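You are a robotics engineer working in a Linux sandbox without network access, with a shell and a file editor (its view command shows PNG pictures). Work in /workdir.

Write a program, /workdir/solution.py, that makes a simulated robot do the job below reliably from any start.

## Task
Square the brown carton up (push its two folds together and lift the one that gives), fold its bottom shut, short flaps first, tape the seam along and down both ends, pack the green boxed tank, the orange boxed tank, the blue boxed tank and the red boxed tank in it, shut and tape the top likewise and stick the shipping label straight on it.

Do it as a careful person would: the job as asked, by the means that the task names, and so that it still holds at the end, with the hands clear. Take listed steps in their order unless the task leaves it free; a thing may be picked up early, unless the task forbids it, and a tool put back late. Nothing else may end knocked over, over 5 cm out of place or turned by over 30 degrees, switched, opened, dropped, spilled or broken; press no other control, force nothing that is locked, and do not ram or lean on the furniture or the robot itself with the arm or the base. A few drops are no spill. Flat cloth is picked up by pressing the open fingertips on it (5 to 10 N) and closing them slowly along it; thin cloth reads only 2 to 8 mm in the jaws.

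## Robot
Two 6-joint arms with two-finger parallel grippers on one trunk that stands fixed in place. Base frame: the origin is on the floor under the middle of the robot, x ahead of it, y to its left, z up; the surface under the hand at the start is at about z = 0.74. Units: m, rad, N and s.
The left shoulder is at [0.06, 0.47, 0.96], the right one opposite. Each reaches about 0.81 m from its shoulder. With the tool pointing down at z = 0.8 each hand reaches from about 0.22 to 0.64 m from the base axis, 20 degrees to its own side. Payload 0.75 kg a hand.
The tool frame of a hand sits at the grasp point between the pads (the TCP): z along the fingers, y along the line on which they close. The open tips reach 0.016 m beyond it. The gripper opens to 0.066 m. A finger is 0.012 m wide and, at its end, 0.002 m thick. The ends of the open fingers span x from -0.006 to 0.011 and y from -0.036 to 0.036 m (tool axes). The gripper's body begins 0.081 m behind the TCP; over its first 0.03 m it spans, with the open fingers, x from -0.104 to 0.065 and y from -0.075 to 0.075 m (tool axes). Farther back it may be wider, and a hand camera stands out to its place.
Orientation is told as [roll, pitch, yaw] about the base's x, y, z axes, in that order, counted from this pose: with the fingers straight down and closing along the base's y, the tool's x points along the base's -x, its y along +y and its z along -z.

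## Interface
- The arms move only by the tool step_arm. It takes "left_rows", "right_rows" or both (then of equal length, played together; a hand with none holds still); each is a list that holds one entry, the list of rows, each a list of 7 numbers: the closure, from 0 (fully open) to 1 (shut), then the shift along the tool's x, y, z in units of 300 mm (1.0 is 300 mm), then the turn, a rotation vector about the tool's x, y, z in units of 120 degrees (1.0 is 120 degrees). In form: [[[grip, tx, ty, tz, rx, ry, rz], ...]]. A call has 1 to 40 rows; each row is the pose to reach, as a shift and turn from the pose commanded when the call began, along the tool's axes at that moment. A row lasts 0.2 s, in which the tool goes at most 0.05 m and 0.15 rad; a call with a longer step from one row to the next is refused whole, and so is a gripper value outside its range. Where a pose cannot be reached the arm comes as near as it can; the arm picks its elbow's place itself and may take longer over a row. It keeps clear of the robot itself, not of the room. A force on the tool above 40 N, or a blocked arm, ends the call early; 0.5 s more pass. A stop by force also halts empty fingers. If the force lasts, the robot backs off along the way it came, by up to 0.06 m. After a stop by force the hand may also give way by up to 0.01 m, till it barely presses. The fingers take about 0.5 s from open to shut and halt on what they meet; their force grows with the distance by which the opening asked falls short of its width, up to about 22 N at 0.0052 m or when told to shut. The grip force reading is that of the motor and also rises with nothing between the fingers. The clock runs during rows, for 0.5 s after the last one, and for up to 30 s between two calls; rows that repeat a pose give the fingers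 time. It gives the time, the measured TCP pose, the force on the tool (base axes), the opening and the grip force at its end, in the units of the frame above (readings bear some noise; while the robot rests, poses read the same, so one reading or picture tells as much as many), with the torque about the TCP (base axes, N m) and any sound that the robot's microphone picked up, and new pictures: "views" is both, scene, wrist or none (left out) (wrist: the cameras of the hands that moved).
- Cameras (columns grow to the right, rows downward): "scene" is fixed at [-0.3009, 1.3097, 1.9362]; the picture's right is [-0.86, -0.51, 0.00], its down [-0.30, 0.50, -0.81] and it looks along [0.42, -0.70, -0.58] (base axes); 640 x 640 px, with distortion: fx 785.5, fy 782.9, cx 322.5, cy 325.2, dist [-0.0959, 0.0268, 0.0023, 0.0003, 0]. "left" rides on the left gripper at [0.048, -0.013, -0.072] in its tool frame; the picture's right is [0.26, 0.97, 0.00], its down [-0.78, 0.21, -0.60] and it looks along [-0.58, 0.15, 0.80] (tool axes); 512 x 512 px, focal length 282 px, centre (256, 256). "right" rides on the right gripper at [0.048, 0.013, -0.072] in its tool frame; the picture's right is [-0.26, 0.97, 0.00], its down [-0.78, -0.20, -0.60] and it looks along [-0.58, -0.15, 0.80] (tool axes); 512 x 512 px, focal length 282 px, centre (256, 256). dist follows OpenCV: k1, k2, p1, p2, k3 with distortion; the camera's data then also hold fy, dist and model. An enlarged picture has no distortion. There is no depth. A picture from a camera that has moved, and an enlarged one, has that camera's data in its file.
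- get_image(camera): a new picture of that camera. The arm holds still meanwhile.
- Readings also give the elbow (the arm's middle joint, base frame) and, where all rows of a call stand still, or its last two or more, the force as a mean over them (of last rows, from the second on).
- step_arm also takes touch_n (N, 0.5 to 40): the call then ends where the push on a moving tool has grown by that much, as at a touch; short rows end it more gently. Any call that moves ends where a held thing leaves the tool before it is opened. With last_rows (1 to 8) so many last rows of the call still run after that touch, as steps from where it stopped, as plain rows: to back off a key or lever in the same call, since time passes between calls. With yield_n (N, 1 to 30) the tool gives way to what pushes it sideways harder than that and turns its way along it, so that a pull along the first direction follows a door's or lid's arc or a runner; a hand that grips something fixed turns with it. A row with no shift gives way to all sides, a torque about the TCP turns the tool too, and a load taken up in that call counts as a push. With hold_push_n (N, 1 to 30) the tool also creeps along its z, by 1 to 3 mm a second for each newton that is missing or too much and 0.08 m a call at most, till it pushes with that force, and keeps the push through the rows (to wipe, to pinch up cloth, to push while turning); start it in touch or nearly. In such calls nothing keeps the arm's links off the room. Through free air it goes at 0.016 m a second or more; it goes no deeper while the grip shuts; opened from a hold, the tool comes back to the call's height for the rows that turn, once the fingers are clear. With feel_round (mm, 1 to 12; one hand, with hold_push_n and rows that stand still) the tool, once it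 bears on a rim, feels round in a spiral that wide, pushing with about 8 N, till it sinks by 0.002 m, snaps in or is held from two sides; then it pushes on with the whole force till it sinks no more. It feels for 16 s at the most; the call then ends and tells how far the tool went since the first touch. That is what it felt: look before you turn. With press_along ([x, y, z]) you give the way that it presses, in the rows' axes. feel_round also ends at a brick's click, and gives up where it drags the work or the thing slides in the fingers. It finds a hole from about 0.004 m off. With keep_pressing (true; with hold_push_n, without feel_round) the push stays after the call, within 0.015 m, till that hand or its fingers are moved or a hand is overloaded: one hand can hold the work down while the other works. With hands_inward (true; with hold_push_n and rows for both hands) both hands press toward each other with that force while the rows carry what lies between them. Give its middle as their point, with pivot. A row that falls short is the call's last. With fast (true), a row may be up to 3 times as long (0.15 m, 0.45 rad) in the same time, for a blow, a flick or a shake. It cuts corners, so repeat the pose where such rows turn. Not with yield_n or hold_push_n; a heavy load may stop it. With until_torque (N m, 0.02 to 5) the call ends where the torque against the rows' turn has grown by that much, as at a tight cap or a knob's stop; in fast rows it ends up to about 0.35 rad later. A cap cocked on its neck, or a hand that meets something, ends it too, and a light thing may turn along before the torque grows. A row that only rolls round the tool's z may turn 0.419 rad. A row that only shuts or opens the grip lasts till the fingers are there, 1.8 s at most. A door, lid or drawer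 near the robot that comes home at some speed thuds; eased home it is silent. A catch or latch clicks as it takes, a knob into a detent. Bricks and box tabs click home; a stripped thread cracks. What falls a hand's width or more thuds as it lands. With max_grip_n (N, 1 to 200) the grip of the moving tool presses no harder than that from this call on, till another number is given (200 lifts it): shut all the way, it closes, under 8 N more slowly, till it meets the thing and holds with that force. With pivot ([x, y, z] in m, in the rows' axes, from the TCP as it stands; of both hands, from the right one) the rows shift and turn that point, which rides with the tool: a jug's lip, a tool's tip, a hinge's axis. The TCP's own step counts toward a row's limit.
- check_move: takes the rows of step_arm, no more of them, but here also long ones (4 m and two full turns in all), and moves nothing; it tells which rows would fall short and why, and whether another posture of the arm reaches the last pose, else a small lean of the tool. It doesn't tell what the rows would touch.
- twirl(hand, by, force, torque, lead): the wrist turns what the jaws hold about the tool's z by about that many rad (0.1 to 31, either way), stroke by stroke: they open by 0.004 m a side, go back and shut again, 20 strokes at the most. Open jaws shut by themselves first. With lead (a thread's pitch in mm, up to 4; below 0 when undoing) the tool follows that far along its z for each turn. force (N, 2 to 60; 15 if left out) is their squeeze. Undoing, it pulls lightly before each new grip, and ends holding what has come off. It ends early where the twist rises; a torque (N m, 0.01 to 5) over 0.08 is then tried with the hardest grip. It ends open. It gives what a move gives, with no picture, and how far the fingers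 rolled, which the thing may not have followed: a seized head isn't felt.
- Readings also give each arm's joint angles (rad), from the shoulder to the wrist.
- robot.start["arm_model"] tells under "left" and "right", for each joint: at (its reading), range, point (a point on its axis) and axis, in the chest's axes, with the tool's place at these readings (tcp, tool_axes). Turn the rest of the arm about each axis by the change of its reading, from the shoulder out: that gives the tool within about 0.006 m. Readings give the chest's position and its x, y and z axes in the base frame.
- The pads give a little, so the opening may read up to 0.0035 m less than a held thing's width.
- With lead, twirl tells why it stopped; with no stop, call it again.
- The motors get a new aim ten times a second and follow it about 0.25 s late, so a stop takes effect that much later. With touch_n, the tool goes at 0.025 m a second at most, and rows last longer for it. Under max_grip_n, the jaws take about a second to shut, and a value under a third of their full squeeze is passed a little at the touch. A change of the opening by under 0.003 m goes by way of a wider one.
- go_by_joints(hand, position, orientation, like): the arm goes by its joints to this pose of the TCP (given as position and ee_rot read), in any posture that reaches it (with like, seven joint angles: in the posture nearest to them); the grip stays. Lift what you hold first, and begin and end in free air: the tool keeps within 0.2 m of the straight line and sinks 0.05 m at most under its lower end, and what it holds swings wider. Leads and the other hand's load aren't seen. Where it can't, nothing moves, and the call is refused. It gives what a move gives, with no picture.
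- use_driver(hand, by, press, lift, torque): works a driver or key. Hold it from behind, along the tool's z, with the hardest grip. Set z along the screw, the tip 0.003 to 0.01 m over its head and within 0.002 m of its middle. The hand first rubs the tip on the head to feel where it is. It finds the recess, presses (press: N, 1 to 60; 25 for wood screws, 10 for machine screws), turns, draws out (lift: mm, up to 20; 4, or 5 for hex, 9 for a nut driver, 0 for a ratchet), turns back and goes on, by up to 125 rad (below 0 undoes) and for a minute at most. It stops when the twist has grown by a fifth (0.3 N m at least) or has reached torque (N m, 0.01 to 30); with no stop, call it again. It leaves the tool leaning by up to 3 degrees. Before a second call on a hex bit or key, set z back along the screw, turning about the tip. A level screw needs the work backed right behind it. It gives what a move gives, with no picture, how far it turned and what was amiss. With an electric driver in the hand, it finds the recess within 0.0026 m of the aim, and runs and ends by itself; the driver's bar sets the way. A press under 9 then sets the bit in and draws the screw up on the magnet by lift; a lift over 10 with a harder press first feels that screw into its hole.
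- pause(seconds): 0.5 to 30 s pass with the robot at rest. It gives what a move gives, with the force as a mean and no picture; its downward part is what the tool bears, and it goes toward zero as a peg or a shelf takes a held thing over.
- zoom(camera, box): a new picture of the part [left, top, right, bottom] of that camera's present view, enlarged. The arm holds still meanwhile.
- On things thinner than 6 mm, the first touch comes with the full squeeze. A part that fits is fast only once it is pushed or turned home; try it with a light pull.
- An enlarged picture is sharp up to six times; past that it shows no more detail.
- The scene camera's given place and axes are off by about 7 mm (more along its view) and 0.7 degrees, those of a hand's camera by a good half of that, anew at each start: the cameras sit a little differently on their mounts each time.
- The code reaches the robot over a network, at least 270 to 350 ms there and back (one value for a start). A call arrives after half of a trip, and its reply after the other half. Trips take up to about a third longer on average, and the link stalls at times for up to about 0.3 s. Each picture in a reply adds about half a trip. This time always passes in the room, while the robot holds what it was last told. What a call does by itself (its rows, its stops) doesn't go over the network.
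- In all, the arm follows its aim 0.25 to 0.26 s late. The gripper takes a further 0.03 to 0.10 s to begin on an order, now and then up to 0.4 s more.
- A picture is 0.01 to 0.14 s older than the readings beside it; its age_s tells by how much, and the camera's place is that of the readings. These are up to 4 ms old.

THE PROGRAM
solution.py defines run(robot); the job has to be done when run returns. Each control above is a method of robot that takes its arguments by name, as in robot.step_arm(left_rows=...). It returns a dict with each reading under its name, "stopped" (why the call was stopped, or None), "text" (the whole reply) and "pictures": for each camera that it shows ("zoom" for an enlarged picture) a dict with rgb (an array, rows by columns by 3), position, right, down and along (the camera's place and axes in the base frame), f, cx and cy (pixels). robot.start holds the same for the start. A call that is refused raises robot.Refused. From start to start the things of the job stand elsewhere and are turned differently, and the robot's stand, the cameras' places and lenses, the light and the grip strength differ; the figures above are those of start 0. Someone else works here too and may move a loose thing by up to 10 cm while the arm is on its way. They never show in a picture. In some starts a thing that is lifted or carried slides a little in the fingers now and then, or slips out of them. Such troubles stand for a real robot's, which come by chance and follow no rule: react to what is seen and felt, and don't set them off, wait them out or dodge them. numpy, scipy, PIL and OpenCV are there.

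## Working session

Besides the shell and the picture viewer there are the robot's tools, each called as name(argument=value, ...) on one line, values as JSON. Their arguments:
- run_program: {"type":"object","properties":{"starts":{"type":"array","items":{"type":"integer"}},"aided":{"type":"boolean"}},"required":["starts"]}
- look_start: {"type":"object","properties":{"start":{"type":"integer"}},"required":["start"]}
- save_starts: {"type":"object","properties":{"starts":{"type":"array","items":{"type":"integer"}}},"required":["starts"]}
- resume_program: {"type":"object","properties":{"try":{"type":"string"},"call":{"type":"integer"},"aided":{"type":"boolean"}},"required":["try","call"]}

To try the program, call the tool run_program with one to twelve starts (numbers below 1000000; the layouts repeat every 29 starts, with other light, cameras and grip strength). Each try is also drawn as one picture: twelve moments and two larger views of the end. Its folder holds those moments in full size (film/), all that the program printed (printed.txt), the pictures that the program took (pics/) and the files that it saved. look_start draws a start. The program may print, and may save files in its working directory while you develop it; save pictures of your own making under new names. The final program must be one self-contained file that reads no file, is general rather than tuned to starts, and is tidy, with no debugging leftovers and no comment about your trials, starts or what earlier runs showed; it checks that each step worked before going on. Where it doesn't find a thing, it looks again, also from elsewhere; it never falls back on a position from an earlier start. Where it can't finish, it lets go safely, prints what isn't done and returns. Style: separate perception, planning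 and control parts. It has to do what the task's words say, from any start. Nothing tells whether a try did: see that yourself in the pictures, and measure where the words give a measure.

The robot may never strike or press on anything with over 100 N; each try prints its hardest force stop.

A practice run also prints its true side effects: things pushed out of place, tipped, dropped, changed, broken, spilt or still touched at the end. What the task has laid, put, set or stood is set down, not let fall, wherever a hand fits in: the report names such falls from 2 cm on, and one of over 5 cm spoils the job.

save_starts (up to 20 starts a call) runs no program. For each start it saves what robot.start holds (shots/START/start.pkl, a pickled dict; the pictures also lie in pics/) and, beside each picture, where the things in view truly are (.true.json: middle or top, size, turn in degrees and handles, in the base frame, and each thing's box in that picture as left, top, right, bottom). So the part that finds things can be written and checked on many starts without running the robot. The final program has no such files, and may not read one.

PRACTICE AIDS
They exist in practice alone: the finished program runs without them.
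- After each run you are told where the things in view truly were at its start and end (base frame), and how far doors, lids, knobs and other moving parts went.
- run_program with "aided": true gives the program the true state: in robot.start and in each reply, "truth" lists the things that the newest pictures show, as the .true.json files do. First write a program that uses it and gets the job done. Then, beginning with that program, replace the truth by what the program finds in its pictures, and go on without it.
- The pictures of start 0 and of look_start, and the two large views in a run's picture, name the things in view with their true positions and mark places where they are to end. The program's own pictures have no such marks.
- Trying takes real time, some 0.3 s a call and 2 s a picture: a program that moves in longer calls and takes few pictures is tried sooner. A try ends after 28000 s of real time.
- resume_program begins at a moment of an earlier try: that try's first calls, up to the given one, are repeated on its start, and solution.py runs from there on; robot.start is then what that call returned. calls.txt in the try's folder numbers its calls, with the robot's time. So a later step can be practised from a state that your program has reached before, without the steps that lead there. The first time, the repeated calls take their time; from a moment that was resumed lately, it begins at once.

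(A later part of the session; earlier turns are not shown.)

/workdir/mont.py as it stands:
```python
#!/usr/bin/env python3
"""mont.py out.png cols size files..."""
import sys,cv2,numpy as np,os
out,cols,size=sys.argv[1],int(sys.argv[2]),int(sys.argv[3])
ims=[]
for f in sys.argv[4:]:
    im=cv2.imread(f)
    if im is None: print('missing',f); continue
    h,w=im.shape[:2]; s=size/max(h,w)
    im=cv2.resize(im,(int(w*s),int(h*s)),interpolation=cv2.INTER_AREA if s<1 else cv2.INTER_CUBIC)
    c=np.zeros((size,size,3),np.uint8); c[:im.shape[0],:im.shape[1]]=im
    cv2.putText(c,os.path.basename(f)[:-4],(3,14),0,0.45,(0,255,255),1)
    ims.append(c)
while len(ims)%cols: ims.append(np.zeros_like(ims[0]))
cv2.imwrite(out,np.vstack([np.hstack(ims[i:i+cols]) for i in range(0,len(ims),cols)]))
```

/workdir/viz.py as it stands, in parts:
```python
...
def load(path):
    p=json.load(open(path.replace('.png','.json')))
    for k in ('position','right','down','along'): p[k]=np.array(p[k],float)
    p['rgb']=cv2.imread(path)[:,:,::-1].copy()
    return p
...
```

View /tmp/m.png

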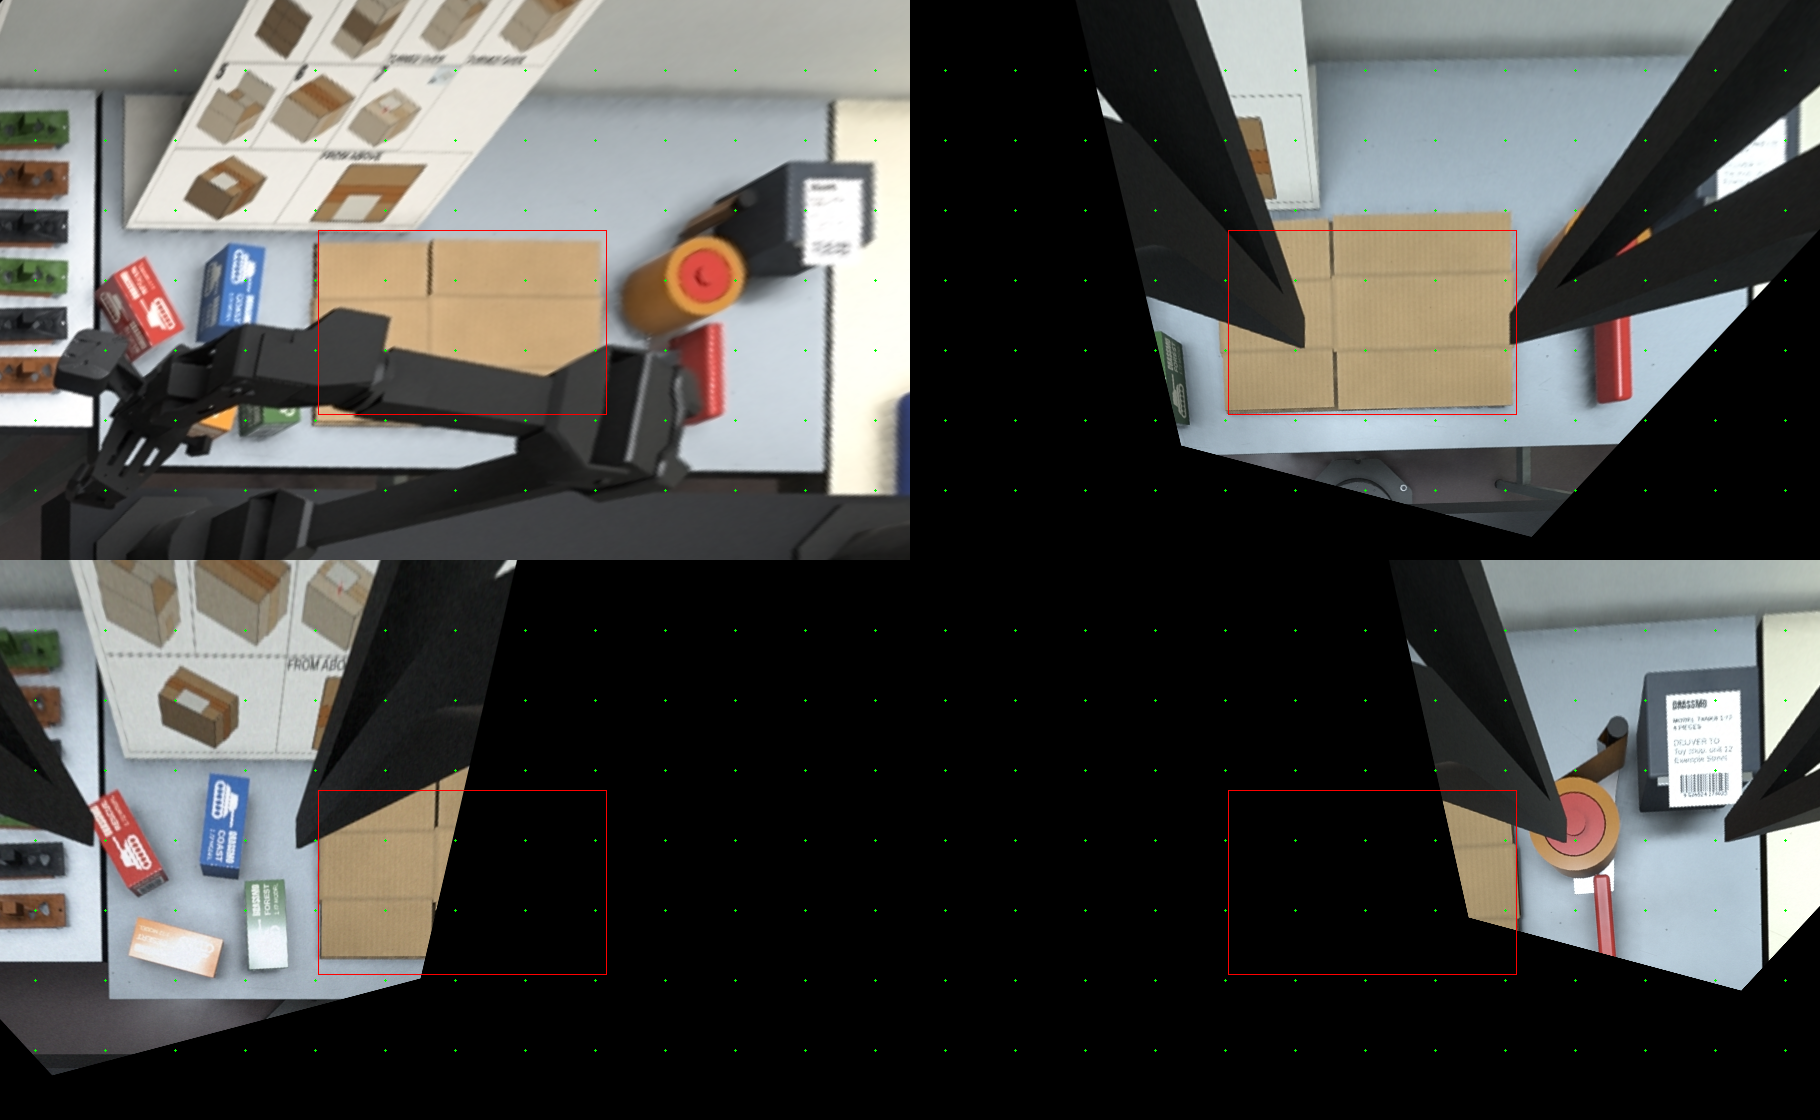

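```bash
mkdir -p /workdir/src /workdir/exp; cd /workdir; cat > src/a_geometry.py <<'E'
import cv2
import numpy as np
from scipy.optimize import least_squares
from scipy.spatial.transform import Rotation

# ======================================================================
# Geometry
# ======================================================================

EX, EY, EZ = np.eye(3)
DEG = np.pi / 180


def unit(v):
    v = np.asarray(v, float)
    return v / np.linalg.norm(v)


def turn(vector):
    """Rotation matrix of a rotation vector."""
    return cv2.Rodrigues(np.asarray(vector, float))[0]


def turn_vector(matrix):
    return Rotation.from_matrix(matrix).as_rotvec()


def pose(position=(0, 0, 0), rotation=None):
    out = np.eye(4)
    out[:3, 3] = position
    if rotation is not None:
        out[:3, :3] = rotation
    return out


def inverse(frame):
    return pose(-frame[:3, :3].T @ frame[:3, 3], frame[:3, :3].T)


def apply(frame, points):
    return np.asarray(points, float) @ frame[:3, :3].T + frame[:3, 3]


def shifted(frame, offset):
    return pose(frame[:3, 3] + offset, frame[:3, :3])


def about(point, vector):
    """The motion that turns by a rotation vector about a point."""
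    point, rotation = np.asarray(point, float), turn(vector)
    return pose(point - rotation @ point, rotation)


def axes(z, x=None, y=None):
    """Rotation with the given z axis, and its x or y axis as near as may be to the given one."""
    z = unit(z)
    if x is None:
        x = np.cross(y, z)
    x = unit(np.asarray(x, float) - z * (z @ x))
    return np.c_[x, np.cross(z, x), z]


def blend(a, b, share):
    step = turn_vector(a[:3, :3].T @ b[:3, :3])
    return pose(a[:3, 3] + share * (b[:3, 3] - a[:3, 3]), a[:3, :3] @ turn(share * step))


def apart(a, b):
    """Distance and angle between two poses."""
    return (np.linalg.norm(a[:3, 3] - b[:3, 3]),
            np.linalg.norm(turn_vector(a[:3, :3].T @ b[:3, :3])))


def wrap(angle, period=2 * np.pi):
    return (angle + period / 2) % period - period / 2


def heading(azimuth, dip=0.0):
    """Unit vector with this azimuth that points `dip` below the horizon."""
    return np.array([np.cos(azimuth) * np.cos(dip), np.sin(azimuth) * np.cos(dip), -np.sin(dip)])


# ======================================================================
# Arm kinematics
# ======================================================================

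HANDS = ("left", "right")
SHOULDER = {"left": np.array([0.06, 0.47, 0.96]), "right": np.array([0.06, -0.47, 0.96])}
UPPER_ARM, ELBOW_BEND, FOREARM, HAND_LENGTH = 0.30585, 0.19596, 0.3, 0.1997
JOINT_LOW = np.array([-3.054, -1.815, 0.2, -3.054, -1.832, -3.054])
JOINT_HIGH = np.array([3.054, 1.221, 3.106, 3.054, 2.199, 3.054])
JOINT_SIGN = {"left": np.array([-1, 1, 1, -1, 1, -1]), "right": np.ones(6)}
JOINT_AXIS = (EZ, EY, EY, EZ, EY, EZ)
LINK = (np.zeros(3), UPPER_ARM * np.array([np.sin(ELBOW_BEND), 0, np.cos(ELBOW_BEND)]),
        FOREARM * EZ, np.zeros(3), np.zeros(3), HAND_LENGTH * EZ)


def joints_from_reading(hand, angles):
    return np.delete(np.asarray(angles, float), 2) * JOINT_SIGN[hand]


def joints_to_reading(hand, q):
    return np.insert(q * JOINT_SIGN[hand], 2, 0.0).tolist()


def link_frames(hand, q):
    """Frames of the six links, each at its joint, and that of the tool."""
    position, rotation, frames = SHOULDER[hand], np.eye(3), []
    for angle, axis, link in zip(q, JOINT_AXIS, LINK):
        rotation = rotation @ turn(axis * angle)
        frames.append(pose(position, rotation))
        position = position + rotation @ link
    return frames + [pose(position, rotation)]


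def forward(hand, q):
    return link_frames(hand, q)[-1]


def postures(hand, tool):
    """Both wrist postures for a tool pose, and the reach that is left over (below 0: too far)."""
    wrist = tool[:3, 3] - HAND_LENGTH * tool[:3, 2] - SHOULDER[hand]
    distance = np.linalg.norm(wrist)
    bend = np.arccos(np.clip((distance ** 2 - UPPER_ARM ** 2 - FOREARM ** 2) / (2 * UPPER_ARM * FOREARM), -1, 1))
    lean = np.arctan2(np.hypot(wrist[0], wrist[1]), wrist[2])
    lean -= np.arctan2(FOREARM * np.sin(bend), UPPER_ARM + FOREARM * np.cos(bend))
    arm = [np.arctan2(wrist[1], wrist[0]), lean - ELBOW_BEND, bend + ELBOW_BEND]
    r = (turn(EZ * arm[0]) @ turn(EY * (arm[1] + arm[2]))).T @ tool[:3, :3]
    roll, pitch, spin = np.arctan2(r[1, 2], r[0, 2]), np.arccos(np.clip(r[2, 2], -1, 1)), np.arctan2(r[2, 1], -r[2, 0])
    both = [np.array(arm + [roll, pitch, spin]), np.array(arm + [wrap(roll + np.pi), -pitch, wrap(spin + np.pi)])]
    return both, UPPER_ARM + FOREARM - distance


def nearest_posture(hand, tool, near):
    """Joint angles for a tool pose that continue from `near`; they may lie out of range."""
    both, spare = postures(hand, tool)
    both = [near + wrap(q - near) for q in both]
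    return min(both, key=lambda q: np.abs(q - near).sum()), spare


def joint_room(q):
    return min((q - JOINT_LOW).min(), (JOINT_HIGH - q).min())


TOOL_DOWN = np.diag([-1.0, 1.0, -1.0])


def rotation_from_reading(rpy):
    return Rotation.from_euler("xyz", rpy).as_matrix() @ TOOL_DOWN


def rotation_to_reading(rotation):
    return Rotation.from_matrix(rotation @ TOOL_DOWN).as_euler("xyz").tolist()
E
python3 - <<'E'
exec(open('/workdir/src/a_geometry.py').read())
import pickle
np.set_printoptions(precision=4,suppress=True)
for s in range(5):
    st=pickle.load(open(f'/workdir/shots/{s}/start.pkl','rb'))
    for h in HANDS:
        q=joints_from_reading(h,st[h+'_joint angles'])
        T=forward(h,q); M=pose(st[h+'_position'],rotation_from_reading(st[h+'_ee_rot']))
        p=st['pictures'][h]
        C=pose(p['position'],np.c_[p['right'],p['down'],p['along']])
        X=inverse(M)@C
        print(h,T[:3,3]-M[:3,3],turn_vector(T[:3,:3].T@M[:3,:3]),np.abs(nearest_posture(h,M,q)[0]-q).max().round(4),X[:3,3],turn_vector(X[:3,:3]),p['f'],st['chest position'])
E
```

```text
left [ 0.0002 -0.0003 -0.    ] [ 0.0009 -0.002   0.0001] 0.0023 [ 0.0486 -0.0132 -0.0728] [-0.5429 -0.417   1.2656] 282.5 [0.0, 0.0, 0.9599]
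right [-0.0002 -0.      0.0005] [-0.0003 -0.0015  0.0008] 0.0223 [ 0.0479  0.0125 -0.072 ] [-0.4461 -0.5829  1.7602] 282.5 [0.0, 0.0, 0.9599]
left [-0.0001 -0.0003 -0.0001] [ 0.0011 -0.0011 -0.0001] 0.0016 [ 0.0489 -0.0136 -0.0727] [-0.543  -0.4163  1.2665] 282.5 [-0.0, 0.0001, 0.9598]
right [-0.0003 -0.0004  0.0003] [-0.     -0.0006  0.002 ] 0.0022 [ 0.048   0.0126 -0.072 ] [-0.4461 -0.5805  1.762 ] 282.5 [-0.0, 0.0001, 0.9598]
left [-0.0002  0.      0.0003] [ 0.0001  0.0003 -0.0019] 0.0016 [ 0.0482 -0.0133 -0.0727] [-0.5447 -0.4193  1.2644] 282.5 [0.0001, -0.0001, 0.9601]
right [-0.0001  0.0004  0.0005] [ 0.0011  0.0001 -0.0008] 0.0026 [ 0.048   0.0134 -0.0716] [-0.448  -0.5838  1.7597] 282.5 [0.0001, -0.0001, 0.9601]
left [-0.0001 -0.0004 -0.0001] [-0.0015 -0.0002 -0.0005] 0.0016 [ 0.0491 -0.0122 -0.0722] [-0.5443 -0.4181  1.2641] 282.5 [-0.0, -0.0001, 0.9599]
right [-0.0001  0.0001  0.0004] [ 0.0009 -0.0016 -0.0003] 0.0019 [ 0.0486  0.0125 -0.0719] [-0.4479 -0.5817  1.7593] 282.5 [-0.0, -0.0001, 0.9599]
left [-0.0002 -0.0003 -0.0006] [ 0.0004 -0.002  -0.0019] 0.0017 [ 0.0476 -0.0126 -0.0727] [-0.5437 -0.4207  1.2638] 282.5 [0.0001, -0.0001, 0.9599]
right [-0.0002  0.      0.0001] [-0.0011  0.0008  0.0019] 0.0012 [ 0.0484  0.0132 -0.072 ] [-0.4498 -0.5845  1.757 ] 282.5 [0.0001, -0.0001, 0.9599]
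```

```bash
cd /workdir; cat > exp/ctl0.py <<'E'
import pickle,time
CAMERA_MOUNT = {"left": pose([0.0485, -0.013, -0.0725], turn([-0.5437, -0.418, 1.265])),
                "right": pose([0.0482, 0.013, -0.072], turn([-0.4476, -0.5825, 1.76]))}
np.set_printoptions(precision=4,suppress=True,linewidth=200)
LOG=open('log.txt','w')
def log(*a):
    print(*a,file=LOG,flush=True)
class Rig:
    def __init__(s,robot):
        s.robot=robot; s.rec=[]; s.n=0
        s.take(robot.start)
        s.cmd={h:s.read[h].copy() for h in HANDS}
        s.grip={h:0.0 for h in HANDS}
    def take(s,r):
        s.r=r
        s.read={h:pose(r[h+'_position'],rotation_from_reading(r[h+'_ee_rot'])) for h in HANDS}
        s.q={h:joints_from_reading(h,r[h+'_joint angles']) for h in HANDS}
    def note(s,r,tag=''):
        s.n+=1
        d={k:v for k,v in r.items() if k!='pictures'}
        d['cmd']={h:s.cmd[h].copy() for h in HANDS}; d['tag']=tag; d['pics']=list(r.get('pictures') or {}); d['wall']=time.time()
        s.rec.append(d); pickle.dump(s.rec,open('rec.pkl','wb'))
    def joints(s,h,T,like=None):
        kw={}
        if like is not None: kw['like']=joints_to_reading(h,like)
        r=s.robot.go_by_joints(hand=h,position=T[:3,3].tolist(),orientation=rotation_to_reading(T[:3,:3]),**kw)
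        s.cmd[h]=T.copy(); s.take(r); s.note(r,'joints'); return r
    def move(s,paths,speed=0.2,spin=0.7,grip={},hold=0,**kw):
        s.grip.update(grip)
        paths={h:([p] if isinstance(p,np.ndarray) else p) for h,p in paths.items()}
        n=len(next(iter(paths.values())))
        rows={h:[] for h in paths}; prev={h:s.cmd[h] for h in paths}
        for i in range(n):
            k=1
            for h in paths:
                d,a=apart(prev[h],paths[h][i]); k=max(k,int(np.ceil(max(d/speed,a/spin)/0.2)))
            for h in paths:
                rows[h]+=[blend(prev[h],paths[h][i],(j+1)/k) for j in range(k)]; prev[h]=paths[h][i]
        for h in paths: rows[h]+=[rows[h][-1]]*hold
        N=len(rows[h])
        for a in range(0,N,40):
            args={}
            for h in paths:
                inv=inverse(s.cmd[h]); out=[]
                for T in rows[h][a:a+40]:
                    D=inv@T; out.append([float(s.grip[h])]+(D[:3,3]/0.3).tolist()+(turn_vector(D[:3,:3])/(120*DEG)).tolist())
                args[h+'_rows']=[out]
            k2=dict(kw)
            if a+40<N: k2.pop('views',None)
            r=s.robot.step_arm(**args,**k2)
            for h in paths: s.cmd[h]=rows[h][a:a+40][-1].copy()
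            s.take(r); s.note(r,'move')
            if r['stopped']:
                log('STOPPED',r['text'])
                for h in paths: s.cmd[h]=s.read[h].copy()
                break
        return r
    def look(s,cam):
        r=s.robot.get_image(camera=cam); s.note(r,'look'); s.truth=r.get('truth'); return r['pictures'][cam]
    def zoomat(s,cam,p,P,size):
        d=np.array(P)-p['position']; z=d@p['along']
        c=np.array([p['cx']+p['f']*(d@p['right'])/z,p['cy']+p['f']*(d@p['down'])/z]); h=size/2*p['f']/z
        W=p['rgb'].shape[0]; h=int(min(h,W/2-1)); c=np.clip(c,h,W-h).astype(int).tolist()
        r=s.robot.zoom(camera=cam,box=[c[0]-h,c[1]-h,c[0]+h,c[1]+h]); s.note(r,'zoom'); s.truth=r.get('truth'); return r['pictures']['zoom']
E
cat > exp/calib.py <<'E'
def run(robot):
    g=Rig(robot)
    T={t['name']:t for t in robot.start['truth']}
    c=T['brown carton']; a=c['yaw']*DEG
    mid=np.array(c['centre'])+0.08*np.array([np.cos(a),np.sin(a),0])
    rng=np.random.default_rng(int(robot.start['left_position'][0]*1e4))
    park={h:pose([0.33,0.45*sg,1.05],TOOL_DOWN) for h,sg in zip(HANDS,(1,-1))}
    for h in HANDS: g.joints(h,park[h])
    scene=g.look('scene')
    g.zoomat('scene',scene,mid,0.6)
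    for h,sg in zip(HANDS,(1,-1)):
        n=0
        while n<24:
            az=-sg*rng.uniform(0,100)*DEG; dip=rng.uniform(35,100)*DEG
            z=heading(az,dip); R=axes(z,x=heading(az,dip+np.pi/2))@turn(EZ*rng.uniform(-2.8,2.8))
            along=R@CAMERA_MOUNT[h][:3,2]; down=R@CAMERA_MOUNT[h][:3,1]
            aim=unit(along-0.4*down)
            if aim[2]>-0.55: continue
            cam=mid+[0,sg*0.05,0]-aim*rng.uniform(0.22,0.42)
            Tn=pose(cam-R@CAMERA_MOUNT[h][:3,3],R)
            q=g.q[h]; ok=True
            for u in np.linspace(0,1,25)[1:]:
                B=blend(g.cmd[h],Tn,u); q2,sp=nearest_posture(h,B,q)
                pts=apply(B,[[-0.14,0,-0.08],[0,0.08,-0.08],[0,-0.08,-0.08],[0.07,0,-0.08],[0,0,0.02]])
                if sp<0.004 or joint_room(q2)<0.1 or abs(q2[4])<0.3 or np.abs(q2-q).max()>0.4 or pts[:,2].min()<0.85 or (pts[:,0]-0.7*(pts[:,2]-0.74)).max()>0.55 or pts[:,0].min()<0.18: ok=False;break
                q=q2
            if not ok: continue
            r=g.move({h:Tn},hold=3)
            g.look(h); n+=1
            log(h,'q',g.q[h],'dq',g.q[h]-nearest_posture(h,g.cmd[h],g.q[h])[0],'dp',g.read[h][:3,3]-Tn[:3,3],r[h+'_ft_force'])
        g.joints(h,park[h])
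    log(r['text']); log(g.rec[-2]['text']); log(list(g.rec[-2]))
E
cat src/a_geometry.py exp/ctl0.py exp/calib.py > solution.py
```

```text
(no output)
```

run_program(starts=[0], aided=true)

```text
start 0: the program ran to its end; ended at 205 s after 102 calls; force stops 0; side effects: none; picture: runs/006_start0/film.png
truly, at the start (base frame, m): brown carton middle [0.44, 0.07, 0.742], turned -90.0 degrees; boxed tank middle [0.35, 0.275, 0.761], turned 3.0 degrees; brown carton inside top [0.395, 0.07, 0.823], turned -90.0 degrees; boxed tank middle [0.32, 0.394, 0.761], turned 75.0 degrees; boxed tank middle [0.482, 0.33, 0.761], turned 173.0 degrees; boxed tank middle [0.459, 0.461, 0.761], turned 29.0 degrees; shipping label middle [0.555, -0.45, 0.815], turned -90.0 degrees; brown carton back bottom flap middle [0.349, -0.09, 0.751], turned to 0.0 degrees (shut 90.0, open 0.0); brown carton front bottom flap middle [0.349, 0.07, 0.742], turned to 0.0 degrees (shut 90.0, open 0.0); brown carton left bottom flap middle [0.353, 0.115, 0.748], turned to 0.0 degrees (shut 90.0, open 0.0); brown carton back wall middle [0.44, -0.09, 0.751], turned to 178.0 degrees (shut 90.0, open 0.0); brown carton left wall middle [0.44, 0.115, 0.748], turned to 2.0 degrees (shut 90.0, open 0.0); brown carton back top flap middle [0.531, -0.09, 0.751], turned to 0.0 degrees (shut 90.0, open 0.0); brown carton front top flap middle [0.531, 0.07, 0.742], turned to 0.0 degrees (shut 90.0, open 0.0); brown carton left top flap middle [0.527, 0.115, 0.748], turned to 0.0 degrees (shut 90.0, open 0.0); spray mask middle [0.375, 0.62, 0.754], turned -89.0 degrees
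truly, at the end (base frame, m): brown carton middle [0.44, 0.07, 0.742], turned -90.0 degrees; boxed tank middle [0.35, 0.275, 0.761], turned 3.0 degrees; brown carton inside top [0.395, 0.07, 0.823], turned -90.0 degrees; boxed tank middle [0.32, 0.394, 0.761], turned 75.0 degrees; boxed tank middle [0.482, 0.33, 0.761], turned 173.0 degrees; boxed tank middle [0.459, 0.461, 0.761], turned 29.0 degrees; shipping label middle [0.555, -0.45, 0.815], turned -90.0 degrees; spray mask middle [0.375, 0.62, 0.754], turned -89.0 degrees; red tape gun middle [0.459, -0.316, 0.769], turned 2.0 degrees; spray mask middle [0.445, 0.62, 0.754], turned -88.0 degrees; label feeder middle [0.581, -0.45, 0.777], turned -90.0 degrees; spray mask middle [0.515, 0.62, 0.754], turned -92.0 degrees; green t-shirt middle [0.251, -0.755, 0.778], its own corners (two of the hem, then the upper outer ends) [[0.281, -0.777, 0.745], [0.223, -0.767, 0.745], [0.156, -0.786, 0.745], [0.301, -0.711, 0.745]], the middle of its top edge [0.216, -0.75, 0.804], 18% lying open; spray mask middle [0.585, 0.62, 0.754], turned -90.0 degrees; brown carton right bottom flap middle [0.353, -0.135, 0.745], turned to -0.0 degrees (shut 90.0, open 0.0); shirt basket middle [0.24, -0.76, 0.77], turned 0.0 degrees
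truly, parts that move: brown carton back bottom flap turns from 90 (shut) to 0 (open) degrees: 0 at the start, 0 to 0 on the way, 0 at the end; brown carton front bottom flap turns from 90 (shut) to 0 (open) degrees: 0 at the start, 0 to 0 on the way, 0 at the end; brown carton left bottom flap turns from 90 (shut) to 0 (open) degrees: 0 at the start, 0 to 0 on the way, 0 at the end; brown carton back wall turns from 90 (shut) to 0 (open) degrees: 178 at the start, 178 to 178 on the way, 178 at the end; brown carton left wall turns from 90 (shut) to 0 (open) degrees: 2 at the start, 2 to 2 on the way, 2 at the end; brown carton back top flap turns from 90 (shut) to 0 (open) degrees: 0 at the start, 0 to 0 on the way, 0 at the end; brown carton front top flap turns from 90 (shut) to 0 (open) degrees: 0 at the start, 0 to 0 on the way, 0 at the end; brown carton left top flap turns from 90 (shut) to 0 (open) degrees: 0 at the start, 0 to 0 on the way, 0 at the end
```

```bash
cd /workdir; cat $(ls -d runs/* | tail -1)/log.txt | cut -c1-200
```

```text
left q [-0.695  0.239  1.894 -0.485  0.552 -1.948] dq [-0.0012  0.0105  0.016   0.0031  0.0013  0.0019] dp [-0.0044  0.004  -0.0109] [-3.1, 3.3, 0.4]
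left q [-0.991  0.466  1.271  0.155  1.293 -0.452] dq [ 0.0038  0.0114  0.015  -0.0022  0.0017 -0.0044] dp [-0.0008  0.0045 -0.0104] [-3.8, 6.4, -1.4]
left q [-0.682  0.197  1.555 -0.211  1.185  0.218] dq [ 0.0024  0.0272  0.0025  0.0065 -0.001  -0.0013] dp [ 0.0017  0.0008 -0.0136] [4.9, -4.3, 0.6]
left q [-1.075  0.19   2.005  0.778  0.565  1.285] dq [ 0.0022  0.0219  0.0078  0.0058  0.     -0.0127] dp [-0.0008  0.0039 -0.0123] [2.6, -3.1, -1.7]
left q [-0.77   0.613  0.744 -0.037  1.775  0.815] dq [-0.0037  0.0112  0.0135  0.0027  0.0042  0.0012] dp [-0.002   0.0005 -0.0099] [-7.9, 8.1, -4.5]
left q [-0.447 -0.045  1.976 -0.475  0.822  2.37 ] dq [-0.0015  0.0189  0.0069  0.0052 -0.0012 -0.0003] dp [-0.0009  0.0008 -0.0105] [4.7, -2.6, 0.8]
left q [-0.595 -0.161  2.014 -0.243  0.757  2.417] dq [ 0.0072  0.0135  0.0128 -0.0028 -0.0029  0.0052] dp [ 0.0001  0.0028 -0.0102] [3.4, -2.6, 0.3]
left q [-1.037  0.536  1.504  0.398  0.918 -0.093] dq [ 0.0025  0.0092  0.0156 -0.007   0.0011  0.0069] dp [-0.0028  0.0056 -0.01  ] [-3.6, 6.3, 0.5]
left q [-0.864  0.782  0.908 -0.01   1.4   -1.702] dq [-0.0036  0.0137  0.0136  0.0014 -0.0004  0.0064] dp [-0.0036  0.0021 -0.012 ] [-6.4, 7.8, -1.0]
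left q [-0.864  0.778  0.887 -0.019  1.438 -1.77 ] dq [-0.001   0.0447  0.0053  0.001   0.0079  0.0068] dp [-0.0029  0.0035 -0.0268] [-1.0, 0.6, -2.7]
left q [-0.951  0.417  1.581  0.204  0.806 -2.801] dq [ 0.0012  0.0299  0.0034 -0.0011  0.0002  0.0052] dp [-0.0012  0.0025 -0.0173] [4.0, -5.0, -0.7]
left q [-0.883  0.407  1.518 -0.009  0.951 -1.129] dq [-0.0047  0.008   0.0216 -0.0029 -0.0004  0.0007] dp [-0.0066  0.0029 -0.0113] [-4.5, 5.3, -1.3]
left q [-0.412  0.234  2.239 -1.59   0.574 -2.117] dq [-0.0001  0.0216 -0.      0.0144 -0.0005  0.0001] dp [-0.0033  0.001  -0.01  ] [4.0, -2.1, -3.7]
left q [-0.703  0.634  1.269 -0.281  1.117 -0.977] dq [ 0.0039  0.0109  0.0147  0.0043  0.0036 -0.0075] dp [-0.0027  0.006  -0.0105] [-5.2, 4.2, 0.3]
left q [-0.969  0.304  1.684  0.255  0.874  0.414] dq [ 0.0046  0.0314 -0.0031 -0.0025  0.0033 -0.0025] dp [ 0.0009  0.0021 -0.0147] [4.0, -4.4, 0.0]
left q [-0.806  0.819  0.504  0.003  1.73   2.662] dq [-0.0026  0.0163  0.0069  0.0008  0.0084 -0.0008] dp [-0.0025  0.0001 -0.0114] [-9.0, 8.5, -4.3]
left q [-0.656  0.274  1.372 -0.272  1.36  -0.168] dq [-0.0059  0.0314 -0.0009  0.0035  0.0056  0.0023] dp [-0.0006 -0.0023 -0.0144] [5.5, -4.3, 1.8]
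left q [-0.668  0.625  1.094 -0.188  1.34   1.857] dq [ 0.0059  0.0091  0.0198  0.0039 -0.0009 -0.006 ] dp [-0.0019  0.0055 -0.0112] [-6.9, 5.4, -1.5]
left q [-0.614 -0.255  2.227 -0.3    0.552  2.344] dq [-0.0069  0.0168  0.0073  0.0058 -0.0041 -0.0036] dp [-0.0018 -0.0011 -0.0088] [3.5, -4.0, 0.3]
left q [-0.824  0.447  1.531  0.002  0.862  2.162] dq [-0.0031  0.0119  0.0168  0.0065 -0.0048 -0.0054] dp [-0.0035  0.0033 -0.0113] [-4.8, 5.1, -0.7]
left q [-0.873  0.515  1.524  0.093  0.829  1.262] dq [ 0.0051  0.0122  0.0118 -0.0004  0.0082  0.0056] dp [-0.0016  0.0067 -0.0106] [-4.8, 6.0, 0.8]
left q [-0.648  0.326  1.737 -0.417  0.815  0.473] dq [-0.0076  0.0262  0.0043  0.0057 -0.0016  0.0062] dp [-0.0038 -0.0002 -0.0144] [4.7, -4.5, -0.5]
left q [-1.059  0.185  1.635  0.271  1.131  0.075] dq [ 0.0033  0.0245  0.0247 -0.0037 -0.0044  0.0024] dp [-0.0017  0.0048 -0.0195] [-0.3, 0.0, -3.5]
left q [-0.991  0.176  1.791  0.368  0.782  1.864] dq [-0.004   0.026  -0.0008  0.0025  0.0075 -0.0087] dp [-0.0018 -0.0006 -0.0124] [2.2, -4.4, 0.3]
right q [ 0.806  0.473  1.354 -0.035  1.161 -1.503] dq [-0.0016  0.0043  0.0257 -0.0025 -0.0038 -0.    ] dp [-0.0033 -0.0057 -0.0106] [-4.7, -4.7, -1.1]
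right q [ 0.81   0.319  1.658 -0.031  0.815 -2.416] dq [ 0.0075  0.0294  0.0001 -0.0079  0.0013  0.0103] dp [-0.003   0.0011 -0.0154] [4.6, 4.8, -0.5]
right q [ 1.185  0.403  1.449 -0.545  1.147 -2.663] dq [-0.0039  0.0109  0.0139  0.0083  0.0005 -0.002 ] dp [-0.0012 -0.0038 -0.0104] [-2.0, -6.2, -0.1]
right q [ 0.496  0.093  1.897  0.456  0.911 -1.058] dq [ 0.0029  0.0258  0.0018 -0.0018  0.004  -0.0082] dp [-0.0014  0.0004 -0.0109] [4.1, 3.6, -0.7]
right q [0.684 0.291 1.396 0.26  1.232 1.405] dq [-0.0032  0.0069  0.0163 -0.0018  0.0017 -0.0037] dp [-0.0013 -0.0038 -0.0093] [-5.4, -3.5, -2.4]
right q [ 0.49   0.112  1.843  0.407  0.923 -1.62 ] dq [ 0.0039  0.024   0.0058  0.     -0.0019  0.0001] dp [-0.0024  0.0007 -0.0119] [4.5, 2.8, 0.3]
right q [ 1.182  0.283  1.866 -0.766  0.848 -0.632] dq [0.0018 0.0065 0.0167 0.0037 0.0009 0.0011] dp [-0.003  -0.0051 -0.0081] [-2.1, -4.7, 0.3]
right q [ 0.764  0.367  1.379  0.002  1.197 -1.803] dq [ 0.0019 -0.001   0.0304  0.0006 -0.0077  0.0036] dp [-0.0054 -0.003  -0.009 ] [-4.7, -4.6, -1.6]
right q [ 1.281  0.281  2.169 -1.487  0.654 -2.25 ] dq [-0.0007  0.0177 -0.0069  0.0083  0.0016 -0.0059] dp [ 0.0002 -0.0007 -0.0064] [0.3, 3.5, -0.6]
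right q [ 0.791  0.871  0.648 -0.007  1.651 -2.145] dq [ 0.0012  0.0097  0.0217 -0.0056 -0.004  -0.0078] dp [-0.0022 -0.0027 -0.0114] [-8.8, -8.0, -2.1]
right q [ 1.045  0.241  1.974 -0.731  0.576 -1.321] dq [-0.0048  0.0281  0.0053  0.001  -0.0057 -0.0014] dp [-0.0006 -0.0031 -0.0143] [3.5, 4.1, -1.3]
right q [ 0.19   0.279  1.866  0.81   1.096 -1.628] dq [ 0.0001  0.0038  0.0207 -0.0074 -0.0027 -0.0106] dp [-0.0063 -0.0023 -0.008 ] [-5.9, 0.0, -0.4]
right q [ 0.548  0.208  1.419  0.182  1.309 -1.958] dq [-0.0002  0.0265  0.0178 -0.0052  0.0021  0.0127] dp [-0.0013 -0.0017 -0.0183] [-1.4, -0.9, -2.3]
right q [ 0.848  0.267  1.522 -0.096  1.127 -1.035] dq [-0.0019  0.0012  0.0088  0.0029  0.0008 -0.0104] dp [-0.0016 -0.002  -0.0032] [0.2, 0.5, 2.3]
right q [ 1.073  0.307  1.721 -0.426  0.89   0.456] dq [-0.0001  0.0081  0.0014  0.0014  0.0046  0.0006] dp [-0.0006 -0.0015 -0.0046] [0.9, 1.3, 2.6]
right q [0.733 0.415 1.576 0.232 0.867 1.559] dq [ 0.005   0.0074  0.005  -0.005   0.0022 -0.0022] dp [-0.003  -0.0007 -0.0059] [0.0, 0.7, 0.5]
right q [0.583 0.283 1.51  0.408 1.162 1.264] dq [ 0.0049  0.0316  0.0146 -0.0041 -0.0006  0.0034] dp [-0.0031 -0.     -0.0204] [0.6, 0.1, -1.5]
right q [ 0.916  0.211  1.99  -0.318  0.387  2.744] dq [-0.0002  0.0106  0.0006 -0.0076 -0.0029  0.0082] dp [ 0.0003 -0.0005 -0.0046] [0.7, 0.7, 1.6]
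right q [0.853 0.267 1.379 0.005 1.18  2.471] dq [ 0.001   0.0097  0.0119 -0.0004  0.0057 -0.    ] dp [-0.0028 -0.0018 -0.01  ] [-4.1, -4.7, -2.2]
right q [0.138 0.264 2.108 1.246 0.89  2.482] dq [ 0.0059  0.0017  0.     -0.0105 -0.0071  0.0023] dp [-0.0017  0.0006 -0.0027] [-0.3, 0.2, 1.8]
right q [ 0.44  -0.417  2.618  1.3    0.529  0.168] dq [-0.0019  0.0108 -0.0021 -0.0174  0.0013  0.0227] dp [ 0.0002 -0.0009 -0.0036] [3.9, 0.4, -0.1]
right q [0.588 0.197 1.621 0.414 1.052 1.447] dq [-0.0031  0.0019  0.0153 -0.0021  0.0058 -0.0018] dp [-0.0028 -0.0046 -0.0074] [-5.4, -3.9, -1.8]
right q [ 0.133  0.094  1.895  0.724  1.222 -1.107] dq [ 0.0049  0.0037  0.0128 -0.0044 -0.0049  0.0011] dp [-0.0033  0.0004 -0.006 ] [-1.6, 0.3, 0.7]
right q [0.817 0.483 1.178 0.049 1.412 0.314] dq [-0.0003  0.013   0.0131 -0.0011  0.0016 -0.007 ] dp [-0.0013 -0.0026 -0.0108] [-6.2, -4.6, -1.9]
time: 202.7
left_position: [0.3284, 0.4503, 1.045]
left_ee_rot: [0.002, 0.015, -0.002]
left_ft_force: [0.4, 0.1, -0.6]
left_mean force: [0.25, -0.13, -0.05]
left_wrist_torque: [-0.02, -0.01, -0.02]
left_width: 0.0659
left_grasp_force: 0.0
left_joint angles: [0.073, -0.284, 0.0, 1.92, -0.002, 1.522, 0.072]
left_elbow: [0.033, 0.472, 1.265]
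right_position: [0.3988, -0.0957, 0.9719]
right_ee_rot: [0.068, -0.051, 0.494]
right_ft_force: [-6.2, -4.6, -1.9]
right_mean force: [-4.46, -4.76, -1.18]
right_wrist_torque: [0.09, -0.02, 0.04]
right_width: 0.0659
right_grasp_force: 0.1
right_joint angles: [0.817, 0.483, 0.0, 1.178, 0.049, 1.412, 0.314]
right_elbow: [0.1919, -0.3301, 1.1979]
right joints allow a turn about the tool's z of: [2.618, -3.316]
chest position: [0.0, 0.0, 0.9599]
chest axes: [[1.0, 0.0, 0.0], [0.0, 1.0, 0.0], [0.0, 0.0, 1.0]]
taken
['stopped', 'text', 'taken', 'truth', 'cmd', 'tag', 'pics', 'wall']
```

```bash
cd /workdir; python3 - <<'E'
import pickle,numpy as np,time
R=pickle.load(open('runs/006_start0/rec.pkl','rb'))
print(time.ctime(R[0]['wall']),time.ctime(R[-1]['wall']))
tl=0
for a,b in list(zip(R,R[1:]))[:16]:
    print(b['tag'],round(b['wall']-a['wall'],2),b.get('time'))
E
./mont.py /tmp/m.png 6 280 $(ls runs/006_start0/pics/*.png | grep -v 000_ | awk 'NR%3==2')
```

```text
Tue Dec 22 22:26:48 2026 Tue Dec 22 22:33:01 2026
joints 4.52 4.2
look 2.21 None
zoom 2.5 None
move 6.42 9.2
look 2.12 None
move 7.11 14.4
look 2.07 None
move 3.04 16.9
look 1.27 None
move 7.69 21.9
look 2.54 None
move 6.05 26.0
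look 1.36 None
move 4.8 29.5
look 2.92 None
move 2.53 32.0
```

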